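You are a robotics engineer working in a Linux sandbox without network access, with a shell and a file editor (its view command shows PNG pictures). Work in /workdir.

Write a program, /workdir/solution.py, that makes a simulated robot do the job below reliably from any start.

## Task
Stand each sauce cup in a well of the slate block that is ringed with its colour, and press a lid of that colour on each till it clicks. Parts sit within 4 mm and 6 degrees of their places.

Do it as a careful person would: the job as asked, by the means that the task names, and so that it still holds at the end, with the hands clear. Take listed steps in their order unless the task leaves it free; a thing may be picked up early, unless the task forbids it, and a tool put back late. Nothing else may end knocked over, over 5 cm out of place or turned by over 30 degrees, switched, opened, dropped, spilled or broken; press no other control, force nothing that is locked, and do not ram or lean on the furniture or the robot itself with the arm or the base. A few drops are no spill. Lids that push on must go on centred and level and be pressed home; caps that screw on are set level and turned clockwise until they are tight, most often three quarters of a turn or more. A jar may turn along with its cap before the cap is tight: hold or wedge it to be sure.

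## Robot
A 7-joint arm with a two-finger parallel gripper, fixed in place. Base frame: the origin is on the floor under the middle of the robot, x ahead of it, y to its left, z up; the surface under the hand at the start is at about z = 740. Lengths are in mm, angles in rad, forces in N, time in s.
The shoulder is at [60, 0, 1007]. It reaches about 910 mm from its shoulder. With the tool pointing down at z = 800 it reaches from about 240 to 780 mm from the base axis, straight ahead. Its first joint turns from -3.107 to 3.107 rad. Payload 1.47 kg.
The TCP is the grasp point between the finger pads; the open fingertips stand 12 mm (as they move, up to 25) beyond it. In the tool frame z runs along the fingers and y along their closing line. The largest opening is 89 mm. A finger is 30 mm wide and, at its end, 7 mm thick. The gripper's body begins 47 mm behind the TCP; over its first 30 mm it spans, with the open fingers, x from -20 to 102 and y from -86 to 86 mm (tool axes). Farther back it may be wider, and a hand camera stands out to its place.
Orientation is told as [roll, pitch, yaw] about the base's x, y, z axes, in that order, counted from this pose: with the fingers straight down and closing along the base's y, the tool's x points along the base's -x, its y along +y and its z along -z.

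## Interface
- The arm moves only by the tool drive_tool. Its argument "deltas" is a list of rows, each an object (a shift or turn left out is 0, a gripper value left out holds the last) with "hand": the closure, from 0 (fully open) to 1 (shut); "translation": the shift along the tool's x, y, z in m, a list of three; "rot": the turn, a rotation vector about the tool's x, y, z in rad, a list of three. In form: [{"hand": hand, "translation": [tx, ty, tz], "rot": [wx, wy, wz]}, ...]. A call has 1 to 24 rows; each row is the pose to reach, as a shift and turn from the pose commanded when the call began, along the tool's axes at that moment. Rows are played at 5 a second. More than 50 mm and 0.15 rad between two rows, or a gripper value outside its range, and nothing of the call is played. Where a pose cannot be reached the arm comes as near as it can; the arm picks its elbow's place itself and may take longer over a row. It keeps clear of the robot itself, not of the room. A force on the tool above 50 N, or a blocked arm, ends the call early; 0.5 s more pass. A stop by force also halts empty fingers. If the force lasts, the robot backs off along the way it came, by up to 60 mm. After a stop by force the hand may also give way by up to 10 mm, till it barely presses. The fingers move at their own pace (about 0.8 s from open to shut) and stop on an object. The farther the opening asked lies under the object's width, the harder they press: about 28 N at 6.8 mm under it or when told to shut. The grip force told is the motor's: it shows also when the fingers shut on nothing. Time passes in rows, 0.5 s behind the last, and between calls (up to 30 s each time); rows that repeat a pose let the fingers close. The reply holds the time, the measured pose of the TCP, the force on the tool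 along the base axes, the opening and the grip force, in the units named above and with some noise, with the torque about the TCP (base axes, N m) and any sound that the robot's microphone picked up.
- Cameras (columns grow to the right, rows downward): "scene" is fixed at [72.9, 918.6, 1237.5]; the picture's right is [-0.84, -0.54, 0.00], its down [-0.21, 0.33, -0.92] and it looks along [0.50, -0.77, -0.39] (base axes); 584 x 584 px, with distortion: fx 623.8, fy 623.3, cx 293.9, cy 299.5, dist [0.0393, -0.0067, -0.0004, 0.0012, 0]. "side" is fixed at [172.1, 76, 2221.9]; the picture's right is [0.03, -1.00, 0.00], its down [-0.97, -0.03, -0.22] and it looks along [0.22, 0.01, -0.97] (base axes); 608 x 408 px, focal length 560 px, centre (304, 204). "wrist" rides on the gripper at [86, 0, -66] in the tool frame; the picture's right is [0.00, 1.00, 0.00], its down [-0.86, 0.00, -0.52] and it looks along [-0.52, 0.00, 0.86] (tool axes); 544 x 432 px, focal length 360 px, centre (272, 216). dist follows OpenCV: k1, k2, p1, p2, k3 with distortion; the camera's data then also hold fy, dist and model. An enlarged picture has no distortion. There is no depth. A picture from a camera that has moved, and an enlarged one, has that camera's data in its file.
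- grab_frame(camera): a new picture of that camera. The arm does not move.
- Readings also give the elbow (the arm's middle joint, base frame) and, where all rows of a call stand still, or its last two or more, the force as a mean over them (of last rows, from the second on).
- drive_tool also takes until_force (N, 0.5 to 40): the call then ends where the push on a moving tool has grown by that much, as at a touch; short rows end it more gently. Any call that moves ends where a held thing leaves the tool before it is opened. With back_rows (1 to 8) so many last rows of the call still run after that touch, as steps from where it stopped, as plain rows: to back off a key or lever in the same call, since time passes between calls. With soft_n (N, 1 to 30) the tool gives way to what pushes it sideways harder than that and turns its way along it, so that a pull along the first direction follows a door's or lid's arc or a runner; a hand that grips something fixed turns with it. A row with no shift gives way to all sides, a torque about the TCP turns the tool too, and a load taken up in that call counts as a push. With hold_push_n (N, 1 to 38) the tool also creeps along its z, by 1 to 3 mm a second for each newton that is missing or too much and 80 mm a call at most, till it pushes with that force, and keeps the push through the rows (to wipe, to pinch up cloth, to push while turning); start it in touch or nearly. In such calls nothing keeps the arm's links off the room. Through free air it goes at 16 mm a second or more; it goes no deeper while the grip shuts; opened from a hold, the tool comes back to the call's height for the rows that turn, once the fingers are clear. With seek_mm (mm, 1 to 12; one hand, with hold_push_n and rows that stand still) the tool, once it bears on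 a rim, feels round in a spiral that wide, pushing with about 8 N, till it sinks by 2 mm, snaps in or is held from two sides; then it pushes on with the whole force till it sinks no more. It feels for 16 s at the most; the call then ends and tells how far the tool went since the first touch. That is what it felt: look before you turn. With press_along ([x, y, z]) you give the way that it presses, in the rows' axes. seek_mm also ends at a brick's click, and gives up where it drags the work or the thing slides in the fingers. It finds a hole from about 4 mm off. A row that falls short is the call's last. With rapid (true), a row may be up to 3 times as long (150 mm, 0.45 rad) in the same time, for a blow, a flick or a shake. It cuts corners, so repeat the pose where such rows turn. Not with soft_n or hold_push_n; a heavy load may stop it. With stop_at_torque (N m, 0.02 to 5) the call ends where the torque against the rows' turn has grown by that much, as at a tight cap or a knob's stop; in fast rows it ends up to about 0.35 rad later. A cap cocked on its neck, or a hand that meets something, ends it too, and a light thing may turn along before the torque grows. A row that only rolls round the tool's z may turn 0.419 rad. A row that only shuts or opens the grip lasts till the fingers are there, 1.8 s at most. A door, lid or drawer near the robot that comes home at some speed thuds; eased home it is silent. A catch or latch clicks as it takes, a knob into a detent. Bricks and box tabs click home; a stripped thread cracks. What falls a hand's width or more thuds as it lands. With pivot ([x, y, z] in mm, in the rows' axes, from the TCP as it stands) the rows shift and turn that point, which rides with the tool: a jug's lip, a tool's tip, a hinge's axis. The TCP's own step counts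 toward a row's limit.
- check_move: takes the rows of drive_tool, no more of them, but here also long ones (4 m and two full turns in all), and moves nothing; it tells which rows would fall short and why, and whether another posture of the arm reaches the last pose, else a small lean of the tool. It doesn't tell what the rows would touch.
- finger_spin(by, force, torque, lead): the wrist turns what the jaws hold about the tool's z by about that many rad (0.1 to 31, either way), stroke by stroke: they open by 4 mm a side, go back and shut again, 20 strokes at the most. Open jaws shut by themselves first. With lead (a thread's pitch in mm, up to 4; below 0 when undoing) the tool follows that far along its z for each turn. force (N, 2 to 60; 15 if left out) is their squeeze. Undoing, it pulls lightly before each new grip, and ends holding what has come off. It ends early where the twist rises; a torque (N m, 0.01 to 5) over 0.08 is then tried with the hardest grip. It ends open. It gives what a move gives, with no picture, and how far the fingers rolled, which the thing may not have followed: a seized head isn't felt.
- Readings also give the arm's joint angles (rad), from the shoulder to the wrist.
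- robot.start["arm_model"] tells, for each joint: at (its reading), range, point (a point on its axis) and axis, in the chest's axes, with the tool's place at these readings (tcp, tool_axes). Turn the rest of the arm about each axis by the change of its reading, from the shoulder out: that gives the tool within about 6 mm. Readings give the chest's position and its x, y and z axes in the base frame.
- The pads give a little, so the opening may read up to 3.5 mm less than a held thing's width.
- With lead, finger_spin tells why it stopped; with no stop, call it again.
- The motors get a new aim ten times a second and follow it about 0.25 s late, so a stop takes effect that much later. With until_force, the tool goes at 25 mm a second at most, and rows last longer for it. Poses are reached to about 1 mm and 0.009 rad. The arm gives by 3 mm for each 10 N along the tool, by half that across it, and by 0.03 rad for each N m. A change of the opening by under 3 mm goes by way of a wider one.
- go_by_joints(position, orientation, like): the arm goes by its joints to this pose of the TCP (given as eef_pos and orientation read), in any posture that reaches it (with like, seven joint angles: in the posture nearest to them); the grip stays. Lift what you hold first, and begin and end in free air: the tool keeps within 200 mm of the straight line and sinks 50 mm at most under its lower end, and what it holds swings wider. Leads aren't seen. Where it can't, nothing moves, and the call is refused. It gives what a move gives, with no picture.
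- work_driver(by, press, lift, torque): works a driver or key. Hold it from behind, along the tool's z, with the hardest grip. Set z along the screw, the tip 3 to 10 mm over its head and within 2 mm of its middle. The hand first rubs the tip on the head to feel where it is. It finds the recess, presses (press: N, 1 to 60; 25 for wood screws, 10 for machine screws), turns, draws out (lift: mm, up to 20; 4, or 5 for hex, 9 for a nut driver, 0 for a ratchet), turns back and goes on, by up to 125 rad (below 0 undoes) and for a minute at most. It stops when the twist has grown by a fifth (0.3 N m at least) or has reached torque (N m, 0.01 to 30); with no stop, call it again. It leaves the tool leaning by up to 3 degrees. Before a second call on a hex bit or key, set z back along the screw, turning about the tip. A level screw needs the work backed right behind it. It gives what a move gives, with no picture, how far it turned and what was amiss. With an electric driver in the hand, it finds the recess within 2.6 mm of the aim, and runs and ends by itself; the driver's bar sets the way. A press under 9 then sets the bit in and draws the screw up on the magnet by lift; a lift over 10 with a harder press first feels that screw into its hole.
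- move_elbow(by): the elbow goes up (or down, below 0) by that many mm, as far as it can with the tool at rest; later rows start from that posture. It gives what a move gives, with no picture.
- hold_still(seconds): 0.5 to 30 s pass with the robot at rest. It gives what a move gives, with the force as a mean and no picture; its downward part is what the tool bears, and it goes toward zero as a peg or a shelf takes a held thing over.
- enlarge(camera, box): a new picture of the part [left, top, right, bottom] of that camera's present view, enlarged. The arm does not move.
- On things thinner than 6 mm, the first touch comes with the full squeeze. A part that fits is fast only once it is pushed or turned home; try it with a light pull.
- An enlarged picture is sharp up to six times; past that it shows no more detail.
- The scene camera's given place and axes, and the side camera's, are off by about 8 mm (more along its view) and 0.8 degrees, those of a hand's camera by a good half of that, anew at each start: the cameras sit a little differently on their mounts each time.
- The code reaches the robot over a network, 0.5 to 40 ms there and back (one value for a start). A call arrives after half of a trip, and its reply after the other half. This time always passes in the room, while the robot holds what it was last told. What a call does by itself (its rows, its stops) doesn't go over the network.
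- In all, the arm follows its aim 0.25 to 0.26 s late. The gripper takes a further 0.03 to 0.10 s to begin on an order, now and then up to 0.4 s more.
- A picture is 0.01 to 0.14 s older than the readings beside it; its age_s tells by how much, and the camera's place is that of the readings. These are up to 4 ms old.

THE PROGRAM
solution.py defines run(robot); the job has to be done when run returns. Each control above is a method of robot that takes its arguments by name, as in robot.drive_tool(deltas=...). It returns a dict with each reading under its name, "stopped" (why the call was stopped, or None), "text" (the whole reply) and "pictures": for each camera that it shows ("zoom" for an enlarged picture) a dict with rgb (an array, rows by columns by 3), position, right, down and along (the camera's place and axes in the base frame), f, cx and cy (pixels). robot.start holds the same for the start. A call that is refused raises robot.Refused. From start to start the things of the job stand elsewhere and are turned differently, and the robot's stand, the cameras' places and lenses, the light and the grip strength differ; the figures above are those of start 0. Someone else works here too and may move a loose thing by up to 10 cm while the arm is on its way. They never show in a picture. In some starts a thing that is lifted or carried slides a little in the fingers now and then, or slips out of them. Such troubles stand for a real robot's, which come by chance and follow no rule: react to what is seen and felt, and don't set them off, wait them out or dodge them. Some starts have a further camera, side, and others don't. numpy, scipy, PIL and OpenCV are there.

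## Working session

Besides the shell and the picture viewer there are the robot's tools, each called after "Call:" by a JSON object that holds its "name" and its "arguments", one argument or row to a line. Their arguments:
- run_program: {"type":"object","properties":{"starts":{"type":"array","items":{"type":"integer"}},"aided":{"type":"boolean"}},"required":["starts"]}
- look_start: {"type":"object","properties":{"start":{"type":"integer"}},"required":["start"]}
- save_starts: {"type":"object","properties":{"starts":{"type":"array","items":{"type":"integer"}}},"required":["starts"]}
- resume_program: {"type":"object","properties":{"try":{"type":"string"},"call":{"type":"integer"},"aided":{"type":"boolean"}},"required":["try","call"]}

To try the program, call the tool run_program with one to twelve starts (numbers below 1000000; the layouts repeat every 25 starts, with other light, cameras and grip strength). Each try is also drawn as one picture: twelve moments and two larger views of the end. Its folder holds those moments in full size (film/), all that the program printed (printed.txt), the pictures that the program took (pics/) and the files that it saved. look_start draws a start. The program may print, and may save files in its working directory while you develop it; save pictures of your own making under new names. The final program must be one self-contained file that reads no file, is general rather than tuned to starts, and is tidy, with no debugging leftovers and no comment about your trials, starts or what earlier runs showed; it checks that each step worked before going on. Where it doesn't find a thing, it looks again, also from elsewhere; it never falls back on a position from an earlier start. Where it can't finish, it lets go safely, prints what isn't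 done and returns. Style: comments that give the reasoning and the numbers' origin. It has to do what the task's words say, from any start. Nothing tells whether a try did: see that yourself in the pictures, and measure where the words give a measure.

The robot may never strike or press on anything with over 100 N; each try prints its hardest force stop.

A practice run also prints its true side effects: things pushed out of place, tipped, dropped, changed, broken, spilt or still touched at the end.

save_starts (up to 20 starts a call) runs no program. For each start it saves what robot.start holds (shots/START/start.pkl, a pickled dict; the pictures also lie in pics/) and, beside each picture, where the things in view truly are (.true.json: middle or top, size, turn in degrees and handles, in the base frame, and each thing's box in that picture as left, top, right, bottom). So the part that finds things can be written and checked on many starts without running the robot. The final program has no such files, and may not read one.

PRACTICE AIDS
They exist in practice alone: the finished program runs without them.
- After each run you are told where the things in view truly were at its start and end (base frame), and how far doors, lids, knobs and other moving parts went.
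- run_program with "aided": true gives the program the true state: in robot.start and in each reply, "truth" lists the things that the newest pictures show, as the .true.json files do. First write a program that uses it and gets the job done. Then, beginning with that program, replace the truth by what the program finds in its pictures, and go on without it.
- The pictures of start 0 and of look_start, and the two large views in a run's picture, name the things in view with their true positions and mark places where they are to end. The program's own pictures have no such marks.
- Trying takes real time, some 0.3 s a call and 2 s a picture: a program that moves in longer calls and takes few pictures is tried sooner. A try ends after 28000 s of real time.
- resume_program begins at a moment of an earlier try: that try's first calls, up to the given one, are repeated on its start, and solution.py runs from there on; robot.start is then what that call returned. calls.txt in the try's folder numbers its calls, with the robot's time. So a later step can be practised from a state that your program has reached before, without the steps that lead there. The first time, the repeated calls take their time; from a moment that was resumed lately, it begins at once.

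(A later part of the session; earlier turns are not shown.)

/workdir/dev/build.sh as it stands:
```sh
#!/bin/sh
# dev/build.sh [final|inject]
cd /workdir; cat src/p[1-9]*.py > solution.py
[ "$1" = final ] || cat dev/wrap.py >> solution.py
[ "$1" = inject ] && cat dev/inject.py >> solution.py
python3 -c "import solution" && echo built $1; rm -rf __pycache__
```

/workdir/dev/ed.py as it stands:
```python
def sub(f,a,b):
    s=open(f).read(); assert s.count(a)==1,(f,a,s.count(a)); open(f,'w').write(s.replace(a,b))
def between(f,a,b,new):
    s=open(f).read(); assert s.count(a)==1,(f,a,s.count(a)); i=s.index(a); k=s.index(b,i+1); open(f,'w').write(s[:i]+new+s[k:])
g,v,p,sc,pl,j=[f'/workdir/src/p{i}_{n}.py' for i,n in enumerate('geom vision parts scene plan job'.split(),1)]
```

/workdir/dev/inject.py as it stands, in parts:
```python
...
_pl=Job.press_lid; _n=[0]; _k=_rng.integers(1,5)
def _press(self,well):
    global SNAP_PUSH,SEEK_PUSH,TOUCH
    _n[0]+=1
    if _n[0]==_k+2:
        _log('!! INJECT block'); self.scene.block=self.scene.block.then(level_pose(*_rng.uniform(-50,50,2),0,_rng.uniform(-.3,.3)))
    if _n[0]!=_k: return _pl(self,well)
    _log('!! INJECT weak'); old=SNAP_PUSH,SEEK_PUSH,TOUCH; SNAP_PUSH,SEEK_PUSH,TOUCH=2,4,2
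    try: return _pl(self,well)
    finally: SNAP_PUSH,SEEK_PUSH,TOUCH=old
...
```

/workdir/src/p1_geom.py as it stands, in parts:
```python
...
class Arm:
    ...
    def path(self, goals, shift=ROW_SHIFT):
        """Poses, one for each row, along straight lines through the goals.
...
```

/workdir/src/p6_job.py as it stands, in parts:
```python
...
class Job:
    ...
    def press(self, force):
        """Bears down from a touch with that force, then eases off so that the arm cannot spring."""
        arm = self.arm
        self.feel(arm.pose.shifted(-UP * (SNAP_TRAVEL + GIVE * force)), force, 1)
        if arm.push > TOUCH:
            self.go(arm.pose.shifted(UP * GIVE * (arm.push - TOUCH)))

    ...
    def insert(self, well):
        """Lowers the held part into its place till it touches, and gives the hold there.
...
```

Call:
{"name": "run_program", "arguments": {
  "starts": [312,313,314,315,316,317,318,319,320,321,322,323]
}}

```text
start 312: the program ran to its end; ended at 512 s after 444 calls; force stops 0; side effects: none; picture: runs/032_start312/film.png
truly, at the start (base frame, mm): slate sauce block middle [657.0, 163.0, 754.0], turned 92.0 degrees; tartar sauce cup middle [665.0, 534.0, 763.0], turned -43.0 degrees; hot sauce cup middle [421.0, 374.0, 758.0], turned 139.0 degrees; tartar sauce cup middle [544.0, 441.0, 766.0], turned -99.0 degrees; mustard sauce cup middle [405.0, 472.0, 758.0], turned -62.0 degrees; tartar sauce cup middle [553.0, 519.0, 766.0], turned 142.0 degrees; hot sauce cup middle [417.0, 148.0, 758.0], turned -40.0 degrees; cream cup lid middle [463.0, -17.0, 749.0], turned -94.0 degrees; red cup lid middle [556.0, -98.0, 753.0], turned -87.0 degrees; cream cup lid middle [491.0, -186.0, 753.0], turned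 -52.0 degrees; yellow cup lid middle [648.0, -261.0, 745.0], turned -36.0 degrees; cream cup lid middle [703.0, -26.0, 753.0], turned 9.0 degrees; red cup lid middle [890.0, -106.0, 745.0], turned -177.0 degrees; blue lid board middle [607.0, -118.0, 744.0], turned -91.0 degrees
truly, at the end (base frame, mm): slate sauce block middle [657.0, 163.0, 754.0], turned 92.0 degrees; tartar sauce cup middle [612.0, 245.0, 770.0], turned -44.0 degrees; hot sauce cup middle [616.0, 160.0, 770.0], turned 139.0 degrees; tartar sauce cup middle [619.0, 80.0, 770.0], turned -99.0 degrees; mustard sauce cup middle [702.0, 83.0, 770.0], turned -61.0 degrees; tartar sauce cup middle [698.0, 166.0, 770.0], turned 142.0 degrees; hot sauce cup middle [696.0, 248.0, 770.0], turned -41.0 degrees; cream cup lid middle [698.0, 166.0, 787.0], turned -95.0 degrees; red cup lid middle [696.0, 248.0, 787.0], turned -89.0 degrees; cream cup lid middle [619.0, 80.0, 787.0], turned -52.0 degrees; yellow cup lid middle [702.0, 83.0, 787.0], turned -36.0 degrees; cream cup lid middle [612.0, 245.0, 787.0], turned 9.0 degrees; red cup lid middle [616.0, 160.0, 787.0], turned -176.0 degrees; sauce cup leaflet middle [865.0, 155.0, 873.0], turned -90.0 degrees; blue lid board middle [607.0, -118.0, 744.0], turned -91.0 degrees; brown cup board middle [610.0, 420.0, 744.0], turned -90.0 degrees
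All cups stand in their wells, and all lids have clicked on.
calls 444 pics 86 t 512.3 cpu 31 elbow 993.5

start 313: the program ran to its end; ended at 507 s after 448 calls; force stops 0; side effects: none; picture: runs/032_start313/film.png
truly, at the start (base frame, mm): slate sauce block middle [609.0, 123.0, 754.0], turned -93.0 degrees; tartar sauce cup middle [718.0, 440.0, 766.0], turned -38.0 degrees; hot sauce cup middle [421.0, 179.0, 758.0], turned 158.0 degrees; tartar sauce cup middle [368.0, 288.0, 758.0], turned -104.0 degrees; mustard sauce cup middle [618.0, 447.0, 766.0], turned 149.0 degrees; tartar sauce cup middle [475.0, 413.0, 763.0], turned -172.0 degrees; hot sauce cup middle [574.0, 345.0, 766.0], turned 102.0 degrees; cream cup lid middle [584.0, -253.0, 753.0], turned 60.0 degrees; red cup lid middle [405.0, -108.0, 745.0], turned 102.0 degrees; cream cup lid middle [472.0, -268.0, 749.0], turned 172.0 degrees; yellow cup lid middle [491.0, -181.0, 753.0], turned -154.0 degrees; cream cup lid middle [740.0, -273.0, 749.0], turned 33.0 degrees; red cup lid middle [438.0, 75.0, 745.0], turned 136.0 degrees; brown cup board middle [610.0, 370.0, 744.0], turned -90.0 degrees
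truly, at the end (base frame, mm): slate sauce block middle [609.0, 123.0, 754.0], turned -93.0 degrees; tartar sauce cup middle [568.0, 125.0, 770.0], turned -37.0 degrees; hot sauce cup middle [651.0, 122.0, 770.0], turned 159.0 degrees; tartar sauce cup middle [647.0, 40.0, 770.0], turned -104.0 degrees; mustard sauce cup middle [573.0, 207.0, 770.0], turned 151.0 degrees; tartar sauce cup middle [655.0, 203.0, 770.0], turned -173.0 degrees; hot sauce cup middle [566.0, 44.0, 770.0], turned 102.0 degrees; cream cup lid middle [655.0, 203.0, 787.0], turned 60.0 degrees; red cup lid middle [566.0, 44.0, 787.0], turned 102.0 degrees; cream cup lid middle [647.0, 40.0, 787.0], turned 172.0 degrees; yellow cup lid middle [573.0, 207.0, 787.0], turned -155.0 degrees; cream cup lid middle [568.0, 125.0, 787.0], turned 32.0 degrees; red cup lid middle [651.0, 122.0, 787.0], turned 137.0 degrees; sauce cup leaflet middle [860.0, 104.0, 873.0], turned -91.0 degrees; brown cup board middle [610.0, 370.0, 744.0], turned -90.0 degrees; blue lid board middle [610.0, -160.0, 744.0], turned -90.0 degrees
Setback: the red cup is no longer where it was.
All cups stand in their wells, and all lids have clicked on.
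calls 448 pics 87 t 506.7 cpu 46 elbow 1094.6

start 314: the program ran to its end; ended at 547 s after 480 calls; force stops 0; side effects: none; picture: runs/032_start314/film.png
truly, at the start (base frame, mm): slate sauce block middle [566.0, -7.0, 754.0], turned -173.0 degrees; tartar sauce cup middle [771.0, 251.0, 766.0], turned -93.0 degrees; hot sauce cup middle [410.0, 143.0, 758.0], turned -171.0 degrees; tartar sauce cup middle [542.0, 141.0, 758.0], turned -109.0 degrees; mustard sauce cup middle [772.0, 395.0, 764.0], turned -41.0 degrees; tartar sauce cup middle [580.0, 321.0, 766.0], turned -178.0 degrees; hot sauce cup middle [467.0, 383.0, 758.0], turned -17.0 degrees; cream cup lid middle [578.0, -306.0, 753.0], turned -90.0 degrees; red cup lid middle [622.0, -203.0, 753.0], turned 153.0 degrees; cream cup lid middle [708.0, -295.0, 753.0], turned 37.0 degrees; yellow cup lid middle [798.0, -317.0, 750.0], turned -6.0 degrees; cream cup lid middle [475.0, -340.0, 745.0], turned 178.0 degrees; red cup lid middle [556.0, -394.0, 745.0], turned 81.0 degrees
truly, at the end (base frame, mm): slate sauce block middle [566.0, -7.0, 754.0], turned -173.0 degrees; tartar sauce cup middle [489.0, -59.0, 770.0], turned -91.0 degrees; hot sauce cup middle [572.0, -48.0, 770.0], turned -169.0 degrees; tartar sauce cup middle [653.0, -39.0, 770.0], turned -107.0 degrees; mustard sauce cup middle [643.0, 44.0, 770.0], turned -44.0 degrees; tartar sauce cup middle [562.0, 34.0, 770.0], turned -178.0 degrees; hot sauce cup middle [481.0, 23.0, 770.0], turned -15.0 degrees; cream cup lid middle [562.0, 34.0, 787.0], turned -90.0 degrees; red cup lid middle [481.0, 23.0, 787.0], turned 150.0 degrees; cream cup lid middle [489.0, -59.0, 787.0], turned 39.0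 degrees; yellow cup lid middle [643.0, 44.0, 787.0], turned -6.0 degrees; cream cup lid middle [653.0, -39.0, 787.0], turned -179.0 degrees; red cup lid middle [572.0, -48.0, 787.0], turned 81.0 degrees; blue lid board middle [660.0, -260.0, 744.0], turned -90.0 degrees; sauce cup leaflet middle [909.0, -14.0, 873.0], turned -90.0 degrees; brown cup board middle [661.0, 285.0, 744.0], turned -89.0 degrees
Setback: the red lid is no longer where it was.
All cups stand in their wells, and all lids have clicked on.
calls 480 pics 92 t 546.6 cpu 41 elbow 1069.0

start 315: the program ran to its end; ended at 536 s after 474 calls; force stops 0; side effects: none; picture: runs/032_start315/film.png
truly, at the start (base frame, mm): slate sauce block middle [460.0, 150.0, 754.0], turned 162.0 degrees; tartar sauce cup middle [663.0, 445.0, 766.0], turned 77.0 degrees; hot sauce cup middle [469.0, 473.0, 762.0], turned -104.0 degrees; tartar sauce cup middle [400.0, 394.0, 758.0], turned -58.0 degrees; mustard sauce cup middle [581.0, 496.0, 766.0], turned -84.0 degrees; tartar sauce cup middle [578.0, 591.0, 758.0], turned -61.0 degrees; hot sauce cup middle [663.0, 254.0, 758.0], turned 120.0 degrees; cream cup lid middle [677.0, -275.0, 745.0], turned -136.0 degrees; red cup lid middle [815.0, -116.0, 745.0], turned -74.0 degrees; cream cup lid middle [692.0, -156.0, 753.0], turned -90.0 degrees; yellow cup lid middle [557.0, -82.0, 753.0], turned -42.0 degrees; cream cup lid middle [701.0, -31.0, 753.0], turned -157.0 degrees; red cup lid middle [711.0, 168.0, 745.0], turned -68.0 degrees; brown cup board middle [610.0, 420.0, 744.0], turned -90.0 degrees
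truly, at the end (base frame, mm): slate sauce block middle [460.0, 150.0, 754.0], turned 162.0 degrees; tartar sauce cup middle [369.0, 134.0, 770.0], turned 81.0 degrees; hot sauce cup middle [447.0, 110.0, 770.0], turned -103.0 degrees; tartar sauce cup middle [526.0, 86.0, 770.0], turned -50.0 degrees; mustard sauce cup middle [553.0, 165.0, 770.0], turned -82.0 degrees; tartar sauce cup middle [473.0, 189.0, 770.0], turned -60.0 degrees; hot sauce cup middle [396.0, 215.0, 770.0], turned 120.0 degrees; cream cup lid middle [526.0, 86.0, 787.0], turned -136.0 degrees; red cup lid middle [447.0, 110.0, 787.0], turned -72.0 degrees; cream cup lid middle [473.0, 189.0, 787.0], turned -89.0 degrees; yellow cup lid middle [553.0, 165.0, 787.0], turned -36.0 degrees; cream cup lid middle [369.0, 134.0, 787.0], turned -157.0 degrees; red cup lid middle [396.0, 215.0, 787.0], turned -58.0 degrees; brown cup board middle [610.0, 420.0, 744.0], turned -90.0 degrees; sauce cup leaflet middle [865.0, 155.0, 873.0], turned -90.0 degrees; blue lid board middle [610.0, -110.0, 744.0], turned -90.0 degrees
Setback: the cream cup is not in the fingers.
Setback: the red lid is not in the fingers.
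All cups stand in their wells, and all lids have clicked on.
calls 474 pics 92 t 536.4 cpu 31 elbow 1105.4

start 316: the program ran to its end; ended at 544 s after 472 calls; force stops 0; side effects: none; picture: runs/032_start316/film.png
truly, at the start (base frame, mm): slate sauce block middle [605.0, 55.0, 754.0], turned -90.0 degrees; tartar sauce cup middle [701.0, 396.0, 766.0], turned 107.0 degrees; hot sauce cup middle [382.0, 370.0, 758.0], turned -51.0 degrees; tartar sauce cup middle [604.0, 287.0, 766.0], turned -8.0 degrees; mustard sauce cup middle [680.0, 227.0, 766.0], turned 92.0 degrees; tartar sauce cup middle [604.0, 455.0, 761.0], turned -39.0 degrees; hot sauce cup middle [411.0, 218.0, 758.0], turned -54.0 degrees; cream cup lid middle [820.0, -213.0, 745.0], turned 98.0 degrees; red cup lid middle [420.0, -256.0, 745.0], turned 92.0 degrees; cream cup lid middle [652.0, -326.0, 750.0], turned -1.0 degrees; yellow cup lid middle [451.0, -39.0, 745.0], turned 122.0 degrees; cream cup lid middle [692.0, -164.0, 753.0], turned -90.0 degrees; red cup lid middle [452.0, -355.0, 745.0], turned 105.0 degrees; brown cup board middle [610.0, 320.0, 744.0], turned -90.0 degrees; blue lid board middle [610.0, -210.0, 744.0], turned -90.0 degrees
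truly, at the end (base frame, mm): slate sauce block middle [605.0, 55.0, 754.0], turned -90.0 degrees; tartar sauce cup middle [565.0, 56.0, 770.0], turned 107.0 degrees; hot sauce cup middle [647.0, 55.0, 770.0], turned -51.0 degrees; tartar sauce cup middle [646.0, -29.0, 770.0], turned -10.0 degrees; mustard sauce cup middle [566.0, 137.0, 770.0], turned 93.0 degrees; tartar sauce cup middle [648.0, 138.0, 770.0], turned -166.0 degrees; hot sauce cup middle [565.0, -29.0, 770.0], turned -54.0 degrees; cream cup lid middle [565.0, 56.0, 787.0], turned 99.0 degrees; red cup lid middle [647.0, 55.0, 787.0], turned 93.0 degrees; cream cup lid middle [646.0, -29.0, 787.0], turned -2.0 degrees; yellow cup lid middle [566.0, 137.0, 787.0], turned 123.0 degrees; cream cup lid middle [648.0, 138.0, 787.0], turned -90.0 degrees; red cup lid middle [565.0, -29.0, 787.0], turned 104.0 degrees; sauce cup leaflet middle [859.0, 145.0, 873.0], turned -90.0 degrees; brown cup board middle [610.0, 320.0, 744.0], turned -90.0 degrees; blue lid board middle [610.0, -210.0, 744.0], turned -90.0 degrees
All cups stand in their wells, and all lids have clicked on.
calls 472 pics 90 t 544.4 cpu 43 elbow 1075.8

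start 317: the program ran to its end; ended at 543 s after 481 calls; force stops 0; side effects: none; picture: runs/032_start317/film.png
truly, at the start (base frame, mm): slate sauce block middle [605.0, -45.0, 754.0], turned -90.0 degrees; tartar sauce cup middle [705.0, 153.0, 766.0], turned -69.0 degrees; hot sauce cup middle [720.0, 330.0, 764.0], turned -143.0 degrees; tartar sauce cup middle [729.0, -12.0, 758.0], turned 91.0 degrees; mustard sauce cup middle [403.0, 140.0, 758.0], turned -39.0 degrees; tartar sauce cup middle [545.0, 335.0, 762.0], turned -164.0 degrees; hot sauce cup middle [563.0, 207.0, 766.0], turned 1.0 degrees; cream cup lid middle [685.0, -491.0, 745.0], turned 26.0 degrees; red cup lid middle [611.0, -353.0, 753.0], turned 3.0 degrees; cream cup lid middle [407.0, -347.0, 745.0], turned 105.0 degrees; yellow cup lid middle [427.0, -154.0, 745.0], turned 87.0 degrees; cream cup lid middle [558.0, -255.0, 753.0], turned -175.0 degrees; red cup lid middle [567.0, -469.0, 745.0], turned -106.0 degrees; blue lid board middle [610.0, -310.0, 744.0], turned -90.0 degrees
truly, at the end (base frame, mm): slate sauce block middle [605.0, -45.0, 754.0], turned -90.0 degrees; tartar sauce cup middle [646.0, -128.0, 770.0], turned -68.0 degrees; hot sauce cup middle [646.0, -45.0, 770.0], turned -140.0 degrees; tartar sauce cup middle [565.0, -45.0, 770.0], turned 91.0 degrees; mustard sauce cup middle [566.0, 38.0, 770.0], turned -39.0 degrees; tartar sauce cup middle [647.0, 38.0, 770.0], turned -163.0 degrees; hot sauce cup middle [565.0, -127.0, 770.0], turned 1.0 degrees; cream cup lid middle [646.0, -128.0, 787.0], turned 26.0 degrees; red cup lid middle [646.0, -45.0, 787.0], turned 3.0 degrees; cream cup lid middle [565.0, -45.0, 787.0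], turned 105.0 degrees; yellow cup lid middle [566.0, 38.0, 787.0], turned 86.0 degrees; cream cup lid middle [647.0, 38.0, 787.0], turned -175.0 degrees; red cup lid middle [565.0, -127.0, 787.0], turned -105.0 degrees; sauce cup leaflet middle [866.0, -27.0, 873.0], turned -90.0 degrees; brown cup board middle [610.0, 220.0, 744.0], turned -90.0 degrees; blue lid board middle [610.0, -310.0, 744.0], turned -90.0 degrees
Setback: the fingers met something on the way to the red cup.
Setback: the red lid is not in the fingers.
All cups stand in their wells, and all lids have clicked on.
calls 481 pics 93 t 543.4 cpu 43 elbow 1070.9

start 318: the program ran to its end; ended at 607 s after 525 calls; force stops 0; side effects: none; picture: runs/032_start318/film.png
truly, at the start (base frame, mm): slate sauce block middle [557.0, 17.0, 754.0], turned -91.0 degrees; tartar sauce cup middle [404.0, 312.0, 758.0], turned -155.0 degrees; hot sauce cup middle [492.0, 440.0, 758.0], turned -31.0 degrees; tartar sauce cup middle [646.0, 356.0, 766.0], turned 79.0 degrees; mustard sauce cup middle [817.0, 294.0, 758.0], turned 162.0 degrees; tartar sauce cup middle [692.0, 156.0, 762.0], turned -164.0 degrees; hot sauce cup middle [413.0, 190.0, 758.0], turned -35.0 degrees; cream cup lid middle [560.0, -184.0, 753.0], turned -58.0 degrees; red cup lid middle [517.0, -383.0, 749.0], turned 80.0 degrees; cream cup lid middle [381.0, -203.0, 745.0], turned 177.0 degrees; yellow cup lid middle [839.0, -318.0, 745.0], turned 151.0 degrees; cream cup lid middle [691.0, -172.0, 753.0], turned 124.0 degrees; red cup lid middle [621.0, -356.0, 753.0], turned -152.0 degrees
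truly, at the end (base frame, mm): slate sauce block middle [557.0, 17.0, 754.0], turned -91.0 degrees; tartar sauce cup middle [517.0, 16.0, 770.0], turned -145.0 degrees; hot sauce cup middle [599.0, 16.0, 770.0], turned -29.0 degrees; tartar sauce cup middle [601.0, 99.0, 770.0], turned 99.0 degrees; mustard sauce cup middle [519.0, 101.0, 770.0], turned 171.0 degrees; tartar sauce cup middle [598.0, -65.0, 770.0], turned -164.0 degrees; hot sauce cup middle [515.0, -63.0, 770.0], turned -35.0 degrees; cream cup lid middle [517.0, 16.0, 787.0], turned -59.0 degrees; red cup lid middle [515.0, -63.0, 787.0], turned 80.0 degrees; cream cup lid middle [598.0, -65.0, 787.0], turned 177.0 degrees; yellow cup lid middle [519.0, 101.0, 787.0], turned 151.0 degrees; cream cup lid middle [601.0, 99.0, 787.0], turned 124.0 degrees; red cup lid middle [599.0, 16.0, 787.0], turned -153.0 degrees; sauce cup leaflet middle [867.0, -3.0, 873.0], turned -91.0 degrees; brown cup board middle [610.0, 270.0, 744.0], turned -90.0 degrees; blue lid board middle [610.0, -260.0, 744.0], turned -90.0 degrees
Setback: the cream cup is not in the fingers.
Setback: the cream cup is not in the fingers.
Setback: the red cup is not in the fingers.
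All cups stand in their wells, and all lids have clicked on.
calls 525 pics 100 t 606.5 cpu 49 elbow 1046.7

start 319: the program ran to its end; ended at 501 s after 444 calls; force stops 0; side effects: none; picture: runs/032_start319/film.png
truly, at the start (base frame, mm): slate sauce block middle [606.0, 15.0, 754.0], turned -91.0 degrees; tartar sauce cup middle [524.0, 426.0, 758.0], turned -173.0 degrees; hot sauce cup middle [367.0, 322.0, 758.0], turned 34.0 degrees; tartar sauce cup middle [419.0, -22.0, 758.0], turned -158.0 degrees; mustard sauce cup middle [459.0, 99.0, 758.0], turned 63.0 degrees; tartar sauce cup middle [727.0, 352.0, 766.0], turned -158.0 degrees; hot sauce cup middle [652.0, 214.0, 766.0], turned 78.0 degrees; cream cup lid middle [549.0, -280.0, 753.0], turned -124.0 degrees; red cup lid middle [435.0, -109.0, 745.0], turned -11.0 degrees; cream cup lid middle [827.0, -263.0, 745.0], turned -21.0 degrees; yellow cup lid middle [381.0, -271.0, 745.0], turned -80.0 degrees; cream cup lid middle [677.0, -196.0, 753.0], turned 88.0 degrees; red cup lid middle [589.0, -409.0, 745.0], turned -106.0 degrees; blue lid board middle [610.0, -260.0, 744.0], turned -90.0 degrees
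truly, at the end (base frame, mm): slate sauce block middle [606.0, 15.0, 754.0], turned -91.0 degrees; tartar sauce cup middle [566.0, 15.0, 770.0], turned -173.0 degrees; hot sauce cup middle [649.0, 15.0, 770.0], turned 34.0 degrees; tartar sauce cup middle [650.0, 97.0, 770.0], turned -158.0 degrees; mustard sauce cup middle [568.0, 98.0, 770.0], turned 63.0 degrees; tartar sauce cup middle [645.0, -69.0, 770.0], turned -158.0 degrees; hot sauce cup middle [566.0, -67.0, 770.0], turned 78.0 degrees; cream cup lid middle [566.0, 15.0, 787.0], turned -124.0 degrees; red cup lid middle [649.0, 15.0, 787.0], turned -11.0 degrees; cream cup lid middle [645.0, -69.0, 787.0], turned -21.0 degrees; yellow cup lid middle [568.0, 98.0, 787.0], turned -80.0 degrees; cream cup lid middle [650.0, 97.0, 787.0], turned 88.0 degrees; red cup lid middle [566.0, -67.0, 787.0], turned -106.0 degrees; sauce cup leaflet middle [858.0, 45.0, 873.0], turned -91.0 degrees; brown cup board middle [610.0, 270.0, 744.0], turned -90.0 degrees; blue lid board middle [610.0, -260.0, 744.0], turned -90.0 degrees
All cups stand in their wells, and all lids have clicked on.
calls 444 pics 86 t 501.3 cpu 43 elbow 1034.8

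start 320: the program ran to its end; ended at 487 s after 442 calls; force stops 0; side effects: none; picture: runs/032_start320/film.png
truly, at the start (base frame, mm): slate sauce block middle [466.0, -57.0, 754.0], turned -169.0 degrees; tartar sauce cup middle [694.0, 229.0, 766.0], turned 92.0 degrees; hot sauce cup middle [586.0, 287.0, 766.0], turned -107.0 degrees; tartar sauce cup middle [638.0, 386.0, 758.0], turned 92.0 degrees; mustard sauce cup middle [349.0, 158.0, 758.0], turned 110.0 degrees; tartar sauce cup middle [432.0, 106.0, 758.0], turned -158.0 degrees; hot sauce cup middle [423.0, 190.0, 758.0], turned -85.0 degrees; cream cup lid middle [375.0, -400.0, 745.0], turned -143.0 degrees; red cup lid middle [688.0, 63.0, 745.0], turned 74.0 degrees; cream cup lid middle [792.0, -323.0, 745.0], turned 18.0 degrees; yellow cup lid middle [703.0, -260.0, 753.0], turned 72.0 degrees; cream cup lid middle [403.0, -229.0, 745.0], turned 139.0 degrees; red cup lid middle [536.0, -430.0, 749.0], turned 121.0 degrees
truly, at the end (base frame, mm): slate sauce block middle [466.0, -57.0, 754.0], turned -169.0 degrees; tartar sauce cup middle [392.0, -112.0, 770.0], turned 93.0 degrees; hot sauce cup middle [378.0, -32.0, 770.0], turned -107.0 degrees; tartar sauce cup middle [458.0, -16.0, 770.0], turned 93.0 degrees; mustard sauce cup middle [540.0, 0.0, 770.0], turned 110.0 degrees; tartar sauce cup middle [556.0, -82.0, 770.0], turned -157.0 degrees; hot sauce cup middle [474.0, -98.0, 770.0], turned -86.0 degrees; cream cup lid middle [556.0, -82.0, 787.0], turned -143.0 degrees; red cup lid middle [378.0, -32.0, 787.0], turned 75.0 degrees; cream cup lid middle [392.0, -112.0, 787.0], turned 18.0 degrees; yellow cup lid middle [540.0, 0.0, 787.0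], turned 72.0 degrees; cream cup lid middle [458.0, -16.0, 787.0], turned 139.0 degrees; red cup lid middle [474.0, -98.0, 787.0], turned 121.0 degrees; brown cup board middle [610.0, 220.0, 744.0], turned -90.0 degrees; sauce cup leaflet middle [863.0, -48.0, 873.0], turned -91.0 degrees; blue lid board middle [610.0, -310.0, 744.0], turned -90.0 degrees
Setback: the cream cup is no longer where it was.
All cups stand in their wells, and all lids have clicked on.
calls 442 pics 87 t 487.3 cpu 30 elbow 1043.4

start 321: the program ran to its end; ended at 502 s after 442 calls; force stops 0; side effects: none; picture: runs/032_start321/film.png
truly, at the start (base frame, mm): slate sauce block middle [445.0, -44.0, 754.0], turned -19.0 degrees; tartar sauce cup middle [713.0, 302.0, 766.0], turned -153.0 degrees; hot sauce cup middle [474.0, 271.0, 763.0], turned 5.0 degrees; tartar sauce cup middle [582.0, 372.0, 758.0], turned 176.0 degrees; mustard sauce cup middle [657.0, 36.0, 758.0], turned -13.0 degrees; tartar sauce cup middle [503.0, 185.0, 766.0], turned 66.0 degrees; hot sauce cup middle [653.0, -42.0, 758.0], turned 116.0 degrees; cream cup lid middle [438.0, -227.0, 745.0], turned 70.0 degrees; red cup lid middle [663.0, -214.0, 753.0], turned -163.0 degrees; cream cup lid middle [756.0, -398.0, 749.0], turned 125.0 degrees; yellow cup lid middle [421.0, -431.0, 745.0], turned -15.0 degrees; cream cup lid middle [730.0, -308.0, 753.0], turned 69.0 degrees; red cup lid middle [674.0, -125.0, 745.0], turned -29.0 degrees; brown cup board middle [607.0, 237.0, 744.0], turned -92.0 degrees
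truly, at the end (base frame, mm): slate sauce block middle [445.0, -44.0, 754.0], turned -19.0 degrees; tartar sauce cup middle [379.0, 20.0, 770.0], turned -151.0 degrees; hot sauce cup middle [511.0, -108.0, 770.0], turned 4.0 degrees; tartar sauce cup middle [536.0, -32.0, 770.0], turned 176.0 degrees; mustard sauce cup middle [357.0, -55.0, 770.0], turned -12.0 degrees; tartar sauce cup middle [433.0, -84.0, 770.0], turned 64.0 degrees; hot sauce cup middle [459.0, -4.0, 770.0], turned 117.0 degrees; cream cup lid middle [379.0, 20.0, 787.0], turned 70.0 degrees; red cup lid middle [511.0, -108.0, 787.0], turned -163.0 degrees; cream cup lid middle [536.0, -32.0, 787.0], turned 126.0 degrees; yellow cup lid middle [357.0, -55.0, 787.0], turned -15.0 degrees; cream cup lid middle [433.0, -84.0, 787.0], turned 69.0 degrees; red cup lid middle [459.0, -4.0, 787.0], turned -29.0 degrees; blue lid board middle [610.0, -310.0, 744.0], turned -90.0 degrees; sauce cup leaflet middle [867.0, -18.0, 873.0], turned -86.0 degrees; brown cup board middle [607.0, 237.0, 744.0], turned -92.0 degrees
Setback: the cream cup is no longer where it was.
All cups stand in their wells, and all lids have clicked on.
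calls 442 pics 87 t 501.9 cpu 45 elbow 1070.1

start 322: the program ran to its end; ended at 513 s after 466 calls; force stops 0; side effects: none; picture: runs/032_start322/film.png
truly, at the start (base frame, mm): slate sauce block middle [604.0, -67.0, 754.0], turned -89.0 degrees; tartar sauce cup middle [806.0, 268.0, 758.0], turned -148.0 degrees; hot sauce cup middle [560.0, 159.0, 766.0], turned -58.0 degrees; tartar sauce cup middle [444.0, 65.0, 758.0], turned 165.0 degrees; mustard sauce cup middle [604.0, 337.0, 762.0], turned -19.0 degrees; tartar sauce cup middle [678.0, 141.0, 766.0], turned 54.0 degrees; hot sauce cup middle [512.0, 402.0, 758.0], turned 4.0 degrees; cream cup lid middle [801.0, -329.0, 745.0], turned 55.0 degrees; red cup lid middle [464.0, -117.0, 745.0], turned 70.0 degrees; cream cup lid middle [403.0, -264.0, 745.0], turned 111.0 degrees; yellow cup lid middle [494.0, -398.0, 753.0], turned 3.0 degrees; cream cup lid middle [464.0, -27.0, 745.0], turned 70.0 degrees; red cup lid middle [585.0, -445.0, 750.0], turned 42.0 degrees; blue lid board middle [597.0, -326.0, 744.0], turned -82.0 degrees
truly, at the end (base frame, mm): slate sauce block middle [604.0, -67.0, 754.0], turned -89.0 degrees; tartar sauce cup middle [645.0, 15.0, 770.0], turned -147.0 degrees; hot sauce cup middle [565.0, -151.0, 770.0], turned -57.0 degrees; tartar sauce cup middle [647.0, -148.0, 770.0], turned 165.0 degrees; mustard sauce cup middle [563.0, 14.0, 770.0], turned -19.0 degrees; tartar sauce cup middle [564.0, -66.0, 770.0], turned 41.0 degrees; hot sauce cup middle [646.0, -66.0, 770.0], turned 5.0 degrees; cream cup lid middle [645.0, 15.0, 787.0], turned 57.0 degrees; red cup lid middle [646.0, -66.0, 787.0], turned 62.0 degrees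; cream cup lid middle [564.0, -66.0, 787.0], turned 111.0 degrees; yellow cup lid middle [563.0, 14.0, 787.0], turned 2.0 degrees; cream cup lid middle [647.0, -148.0, 787.0], turned 70.0 degrees; red cup lid middle [565.0, -151.0, 787.0], turned 44.0 degrees; sauce cup leaflet middle [858.0, -28.0, 873.0], turned -91.0 degrees; brown cup board middle [610.0, 220.0, 744.0], turned -90.0 degrees; blue lid board middle [597.0, -326.0, 744.0], turned -82.0 degrees
Setback: the cream cup is no longer where it was.
Setback: the red lid is not in the fingers.
All cups stand in their wells, and all lids have clicked on.
calls 466 pics 91 t 513.0 cpu 34 elbow 1059.4

start 323: the program ran to its end; ended at 471 s after 419 calls; force stops 0; side effects: none; picture: runs/032_start323/film.png
truly, at the start (base frame, mm): slate sauce block middle [607.0, 13.0, 754.0], turned -95.0 degrees; tartar sauce cup middle [674.0, 295.0, 766.0], turned 173.0 degrees; hot sauce cup middle [449.0, 72.0, 758.0], turned -87.0 degrees; tartar sauce cup middle [613.0, 410.0, 758.0], turned 88.0 degrees; mustard sauce cup middle [684.0, 422.0, 758.0], turned -76.0 degrees; tartar sauce cup middle [839.0, 312.0, 758.0], turned -21.0 degrees; hot sauce cup middle [685.0, 202.0, 766.0], turned 63.0 degrees; cream cup lid middle [685.0, -344.0, 753.0], turned -91.0 degrees; red cup lid middle [607.0, -377.0, 750.0], turned -2.0 degrees; cream cup lid middle [401.0, -189.0, 745.0], turned -44.0 degrees; yellow cup lid middle [592.0, -185.0, 753.0], turned 43.0 degrees; cream cup lid middle [711.0, -212.0, 753.0], turned 50.0 degrees; red cup lid middle [566.0, -295.0, 753.0], turned 118.0 degrees; blue lid board middle [610.0, -260.0, 744.0], turned -90.0 degrees
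truly, at the end (base frame, mm): slate sauce block middle [607.0, 13.0, 754.0], turned -95.0 degrees; tartar sauce cup middle [641.0, -73.0, 770.0], turned 174.0 degrees; hot sauce cup middle [649.0, 9.0, 770.0], turned -88.0 degrees; tartar sauce cup middle [657.0, 91.0, 770.0], turned 90.0 degrees; mustard sauce cup middle [574.0, 98.0, 770.0], turned -76.0 degrees; tartar sauce cup middle [568.0, 16.0, 770.0], turned -21.0 degrees; hot sauce cup middle [557.0, -64.0, 770.0], turned 62.0 degrees; cream cup lid middle [641.0, -73.0, 787.0], turned -91.0 degrees; red cup lid middle [557.0, -64.0, 787.0], turned -4.0 degrees; cream cup lid middle [657.0, 91.0, 787.0], turned -43.0 degrees; yellow cup lid middle [574.0, 98.0, 787.0], turned 44.0 degrees; cream cup lid middle [568.0, 16.0, 787.0], turned 50.0 degrees; red cup lid middle [649.0, 9.0, 787.0], turned 118.0 degrees; sauce cup leaflet middle [867.0, 8.0, 873.0], turned -91.0 degrees; brown cup board middle [610.0, 270.0, 744.0], turned -90.0 degrees; blue lid board middle [610.0, -260.0, 744.0], turned -90.0 degrees
All cups stand in their wells, and all lids have clicked on.
calls 419 pics 82 t 471.1 cpu 25 elbow 1049.6
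```

```bash
cd /workdir
grep -h "16.00, 1\]\|28.00, 1\]" runs/032_*/log.txt | sed 's/lean.*, \([12][68].00\)/ \1/' | cut -c1-130; echo; grep -h -B6 -A3 "!!" runs/032_start317/log.txt | head -12| cut -c1-200; echo; grep -h -B3 -A3 "!!" runs/032_start318/log.txt | grep -v "recover\|unwind" | cut -c1-190
```

```text
[433] feel [[701.4  82.2 799.3]  16.00, 1] -> False at [702.9  82.3 807.5] ['snap'] op 55.8 F 10.9 0.0s
[322] feel [[565.7  44.1 799.2]  16.00, 1] -> False at [565.3  44.1 806. ] ['snap'] op 56.4 F 13.3 0.0s
[352] feel [[573.2 207.1 798.2]  16.00, 1] -> False at [573.3 206.9 806.3] ['snap'] op 55.5 F 13.0 0.0s
[469] feel [[637.9  45.3 802.7]  16.00, 1] -> False at [638.9  45.2 810.7] ['snap'] op 55.5 F 14.4 0.0s
[351] feel [[552.9 165.2 798.6]  16.00, 1] -> True at [552.9 164.8 807.3] ['snap'] op 55.7 F 0.6 0.0s
[349] feel [[565.3 137.2 798.5]  16.00, 1] -> False at [566.  136.5 805.4] ['snap'] op 55.7 F 11.2 0.0s
[322] feel [[564.2  38.8 798.9]  16.00, 1] -> False at [565.3  38.3 806. ] ['snap'] op 55.8 F 12.2 0.0s
[514] feel [[514.8 103.6 803.8]  16.00, 1] -> False at [515.2 102.5 808.5] ['snap'] op 55.7 F 17.6 0.0s
[352] feel [[569.5  96.3 797.9]  16.00, 1] -> False at [569.1  97.6 805.4] ['snap'] op 56.0 F 12.8 0.0s
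[375] feel [[539.1   0.8 797. ]  16.00, 1] -> False at [539.6   0.3 804.6] ['snap'] op 55.9 F 14.6 0.0s
[404] feel [[355.9 -56.8 798. ]  16.00, 1] -> True at [357.1 -55.9 806.1] ['snap'] op 56.4 F 0.8 0.0s
[428] feel [[562.3  15.  798.5]  16.00, 1] -> True at [562.   15.1 806.8] ['snap'] op 55.2 F 1.1 0.0s

[117] take_stock [[V24, V25]] -> None red cup [562.4 206.7 765.8] T0.2; red lid [ 566.8 -469.6  750. ] T9.9; red cup [719.3 329.2 764.7] T25.6; red lid [ 611.1 -353.3  750.5] T10.3; cream lid [ 684.1 
[117] inspect [red cup [561.  207.4 765.6] T0.2] -> red cup [562.4 206.7 765.8] T0.2  0.7s
[118] to_grip [red cup [562.4 206.7 765.8] T0.2] -> Hold([562.2 206.7 794.7] lean0 tw0.03 sl181 op65.0 way1)  0.3s
[122]    fit [V26] 1 red cup [562.6 207.  766. ] T0.6 d [0.2 0.2 0.2] 0.83
[123] feel [[562.2 206.7 806.7] lean0 tw0.03 sl180, 4.00, 5] -> False at [561.8 206.7 806.2] [] op 64.8 F -0.4 0.0s
[124] feel [[562.2 206.7 794.7] lean0 tw0.03 sl181, 4.00, 3] -> True at [562.6 207.1 802.4] [] op 64.8 F -0.7 0.0s
[124] !! pick the fingers met something on the way to the red cup
[125] recover [] -> None  0.0s
[128] unwind [] -> None [0.405, -0.264, -0.012, 2.103, -0.005, 1.307, 0.005] [ 430.   152.3 1040.2] 0.0s
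[136]    weak red cup [602.7 198.4 792.4] T36.7 True 0.47
--
[394]    fit [V77] 1 red lid [ 566.3 -469.   745.8] T1.2 d [-0.  -0.1 -0.3] 0.88

[126]    fit [V27] 1 cream cup [403.7 312.4 759. ] T0.8 d [ 0.2  0.1 -0.2] 0.76
[128] pick [cream cup [403.7 312.4 759.1] T0.3] -> None held [ 0.3 -0.  17.5] ax [  0.5   0.  -57.3] op 47.8 J [ 0.6  0.1  0.1  2.2 -0.   0.8  0. ] 0.4s
[130]    STOP t: 143.7 eef_pos: [479.4, 115.4, 858.6] orientation: [0.0, 0.001, -2.417] contact_force: [0.3, -1.6, 0.6] ft_torque: [0.16, 0.05, 0.05] opening: 0.0 finger_force: 15.2 joint an
[131] !! aim the cream cup is not in the fingers
[142]    weak cream lid [495.8 170.2 805.5] T64.9 False 0.32
--
[192]    fit [V39] 1 cream cup [645.7 356.1 766.6] T1.4 d [ 0.1 -0.2 -0.4] 0.78
[194] pick [cream cup [645.6 356.2 767. ] T1.5] -> None held [-0.3  0.  18.3] ax [  0.1  -0.2 -57.3] op 47.9 J [ 0.6  0.9 -0.   1.  -0.   1.3  0. ] 0.4s
[196]    STOP t: 215.8 eef_pos: [621.7, 213.2, 858.3] orientation: [0.011, -0.012, -2.601] contact_force: [1.0, -1.0, -0.1] ft_torque: [0.11, 0.12, 0.01] opening: 0.0 finger_force: 21.5 join
[197] !! aim the cream cup is not in the fingers
[208]    weak cream lid [603.4 187.6 774.2] T63.0 False 0.29
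--
[288]    fit [V57] 1 red cup [491.5 440.6 759.1] T1.1 d [-0.1  0.2 -0.3] 0.78
[290] pick [red cup [491.6 440.5 759.4] T1.3] -> None held [-0.2  0.  18.2] ax [  0.   -0.4 -57.3] op 47.4 J [ 0.7  0.6  0.1  1.6 -0.1  1.   0. ] 0.4s
[292]    STOP t: 329.3 eef_pos: [561.4, 159.5, 856.4] orientation: [-0.003, 0.016, -2.283] contact_force: [0.7, -1.7, -0.3] ft_torque: [0.16, 0.05, 0.0] opening: 0.1 finger_force: 21.7 joint
[293] !! aim the red cup is not in the fingers
[304]    weak red cup [532.  133.7 745.9] T84.2 False 0.42
```

```bash
cd /workdir && grep -h "^\[136\] take_stock\|^\[1[34][0-9]\] inspect" runs/032_start317/log.txt | grep -o "red cup \[[^]]*\]" | head -5; cat > /tmp/e.py <<'E'
import sys; sys.path.insert(0,'dev')
from ed import *
sub('/workdir/dev/inject.py',"    if _n[0]!=_k: return _pl(self,well)","    if self.held.colour!='yellow': return _pl(self,well)")
E
python3 /tmp/e.py; dev/build.sh inject
```

```text
red cup [719.3 329.2 764.7]
red cup [612.8 192.8 765.9]
red cup [562.4 206.7 765.8]
built inject
```

Call:
{"name": "run_program", "arguments": {
  "starts": [256,262,274],
  "aided": true
}}

```text
start 256: the program ran to its end; ended at 759 s after 680 calls; force stops 0; side effects: none; picture: runs/033_start256/film.png
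truly, at the start (base frame, mm): slate sauce block middle [655.0, 5.0, 754.0], turned -90.0 degrees; tartar sauce cup middle [738.0, 369.0, 766.0], turned 72.0 degrees; hot sauce cup middle [651.0, 348.0, 766.0], turned -24.0 degrees; tartar sauce cup middle [525.0, 200.0, 763.0], turned -173.0 degrees; mustard sauce cup middle [802.0, 271.0, 762.0], turned -21.0 degrees; tartar sauce cup middle [514.0, -29.0, 758.0], turned 142.0 degrees; hot sauce cup middle [631.0, 206.0, 766.0], turned -47.0 degrees; cream cup lid middle [660.0, -267.0, 753.0], turned 172.0 degrees; red cup lid middle [489.0, -216.0, 745.0], turned 1.0 degrees; cream cup lid middle [733.0, -169.0, 753.0], turned -80.0 degrees; yellow cup lid middle [541.0, -342.0, 751.0], turned 61.0 degrees; cream cup lid middle [875.0, -267.0, 745.0], turned 108.0 degrees; red cup lid middle [642.0, -429.0, 745.0], turned -54.0 degrees; brown cup board middle [660.0, 270.0, 744.0], turned -90.0 degrees
truly, at the end (base frame, mm): slate sauce block middle [655.0, 5.0, 754.0], turned -90.0 degrees; tartar sauce cup middle [616.0, 6.0, 770.0], turned 71.0 degrees; hot sauce cup middle [616.0, -77.0, 770.0], turned -25.0 degrees; tartar sauce cup middle [697.0, -77.0, 770.0], turned -136.0 degrees; mustard sauce cup middle [615.0, 88.0, 770.0], turned -39.0 degrees; tartar sauce cup middle [696.0, 87.0, 770.0], turned 142.0 degrees; hot sauce cup middle [697.0, 5.0, 770.0], turned -47.0 degrees; cream cup lid middle [616.0, 6.0, 787.0], turned 171.0 degrees; red cup lid middle [697.0, 5.0, 787.0], turned -30.0 degrees; cream cup lid middle [696.0, 87.0, 787.0], turned -80.0 degrees; yellow cup lid middle [615.0, 88.0, 787.0], turned 59.0 degrees; cream cup lid middle [697.0, -77.0, 787.0], turned 94.0 degrees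; red cup lid middle [616.0, -77.0, 787.0], turned -63.0 degrees; sauce cup leaflet middle [914.0, 4.0, 873.0], turned -90.0 degrees; brown cup board middle [660.0, 270.0, 744.0], turned -90.0 degrees; blue lid board middle [660.0, -260.0, 744.0], turned -90.0 degrees
Setback: the red cup is not in the fingers.
Setback: the cream cup is not in the fingers.
Setback: the yellow cup is not in the fingers.
Setback: the red lid is not in the fingers.
Setback: the cream lid is not in the fingers.
Setback: the block is no longer where it was.
Setback: the red lid is no longer where it was.
All cups stand in their wells, and all lids have clicked on.
calls 680 pics 128 t 758.5 cpu 80 elbow 1012.3

start 262: the program ran to its end; ended at 1394 s after 1084 calls; force stops 0; side effects: none; picture: runs/033_start262/film.png
truly, at the start (base frame, mm): slate sauce block middle [657.0, 163.0, 754.0], turned 92.0 degrees; tartar sauce cup middle [665.0, 534.0, 763.0], turned -43.0 degrees; hot sauce cup middle [421.0, 374.0, 758.0], turned 139.0 degrees; tartar sauce cup middle [544.0, 441.0, 766.0], turned -99.0 degrees; mustard sauce cup middle [405.0, 472.0, 758.0], turned -62.0 degrees; tartar sauce cup middle [553.0, 519.0, 766.0], turned 142.0 degrees; hot sauce cup middle [417.0, 148.0, 758.0], turned -40.0 degrees; cream cup lid middle [463.0, -17.0, 749.0], turned -94.0 degrees; red cup lid middle [556.0, -98.0, 753.0], turned -87.0 degrees; cream cup lid middle [491.0, -186.0, 753.0], turned -52.0 degrees; yellow cup lid middle [648.0, -261.0, 745.0], turned -36.0 degrees; cream cup lid middle [703.0, -26.0, 753.0], turned 9.0 degrees; red cup lid middle [890.0, -106.0, 745.0], turned -177.0 degrees; blue lid board middle [607.0, -118.0, 744.0], turned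 -91.0 degrees
truly, at the end (base frame, mm): 
Setback: the cream cup is not in the fingers.
Setback: the red lid is not in the fingers.
Setback: the fingers cannot get at the red lid.
Setback: the fingers cannot get at the red lid.
Setback: the fingers cannot get at the red lid.
Setback: the block is no longer where it was.
Setback: the fingers cannot get at the red cup.
Setback: the fingers cannot get at the red cup.
Setback: the cream lid cannot be put in place as it is held.
Setback: the fingers met something on the way to the red lid.
Setback: the fingers met something on the way to the red lid.
Setback: the fingers met something on the way to the red lid.
Setback: the fingers met something on the way to the red lid.
Setback: the fingers met something on the way to the red lid.
Setback: the fingers met something on the way to the red lid.
Setback: the fingers cannot get at the cream cup.
Not in place: a cream cup, a cream cup, a cream lid, a cream lid.
calls 1084 pics 203 t 1394.5 cpu 303 elbow 990.5

start 274: the program ran to its end; ended at 871 s after 724 calls; force stops 0; side effects: none; picture: runs/033_start274/film.png
truly, at the start (base frame, mm): slate sauce block middle [608.0, -43.0, 754.0], turned -88.0 degrees; tartar sauce cup middle [751.0, 294.0, 762.0], turned 126.0 degrees; hot sauce cup middle [517.0, 309.0, 766.0], turned 70.0 degrees; tartar sauce cup middle [680.0, 172.0, 766.0], turned -174.0 degrees; mustard sauce cup middle [424.0, 102.0, 758.0], turned -113.0 degrees; tartar sauce cup middle [709.0, 409.0, 758.0], turned -41.0 degrees; hot sauce cup middle [596.0, 126.0, 766.0], turned -94.0 degrees; cream cup lid middle [427.0, -309.0, 745.0], turned 135.0 degrees; red cup lid middle [485.0, -422.0, 749.0], turned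 -111.0 degrees; cream cup lid middle [567.0, -431.0, 749.0], turned -100.0 degrees; yellow cup lid middle [426.0, -130.0, 745.0], turned -87.0 degrees; cream cup lid middle [740.0, -415.0, 749.0], turned -151.0 degrees; red cup lid middle [610.0, -356.0, 753.0], turned -90.0 degrees; blue lid board middle [610.0, -310.0, 744.0], turned -90.0 degrees
truly, at the end (base frame, mm): slate sauce block middle [608.0, -43.0, 754.0], turned -88.0 degrees; tartar sauce cup middle [568.0, -44.0, 770.0], turned 125.0 degrees; hot sauce cup middle [650.0, -40.0, 770.0], turned 58.0 degrees; tartar sauce cup middle [654.0, -123.0, 770.0], turned -173.0 degrees; mustard sauce cup middle [566.0, 38.0, 770.0], turned -115.0 degrees; tartar sauce cup middle [648.0, 41.0, 770.0], turned -41.0 degrees; hot sauce cup middle [572.0, -126.0, 770.0], turned -92.0 degrees; cream cup lid middle [648.0, 41.0, 787.0], turned 133.0 degrees; red cup lid middle [572.0, -126.0, 787.0], turned -112.0 degrees; cream cup lid middle [568.0, -44.0, 787.0], turned -103.0 degrees; yellow cup lid middle [566.0, 38.0, 787.0], turned -87.0 degrees; cream cup lid middle [654.0, -123.0, 787.0], turned -152.0 degrees; red cup lid middle [607.0, -12.0, 773.0], turned -87.0 degrees; sauce cup leaflet middle [854.0, 10.0, 873.0], turned -88.0 degrees; blue lid board middle [610.0, -310.0, 744.0], turned -90.0 degrees; brown cup board middle [610.0, 220.0, 744.0], turned -90.0 degrees
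Setback: the red cup is not in the fingers.
Setback: the yellow lid is no longer where it was.
Setback: the block is no longer where it was.
Setback: the red lid is not in the fingers.
Setback: the fingers cannot get at the red lid.
Setback: the fingers cannot get at the red lid.
Setback: the fingers cannot get at the red lid.
Setback: the fingers cannot get at the red lid.
Setback: the fingers cannot get at the red lid.
Setback: the fingers cannot get at the red lid.
Setback: the fingers cannot get at the red lid.
Setback: the fingers cannot get at the red lid.
Setback: the fingers cannot get at the red lid.
Setback: the fingers cannot get at the red lid.
Setback: the fingers cannot get at the red lid.
Setback: the fingers cannot get at the red lid.
Not in place: a red lid.
calls 724 pics 139 t 871.2 cpu 174 elbow 1076.4
```

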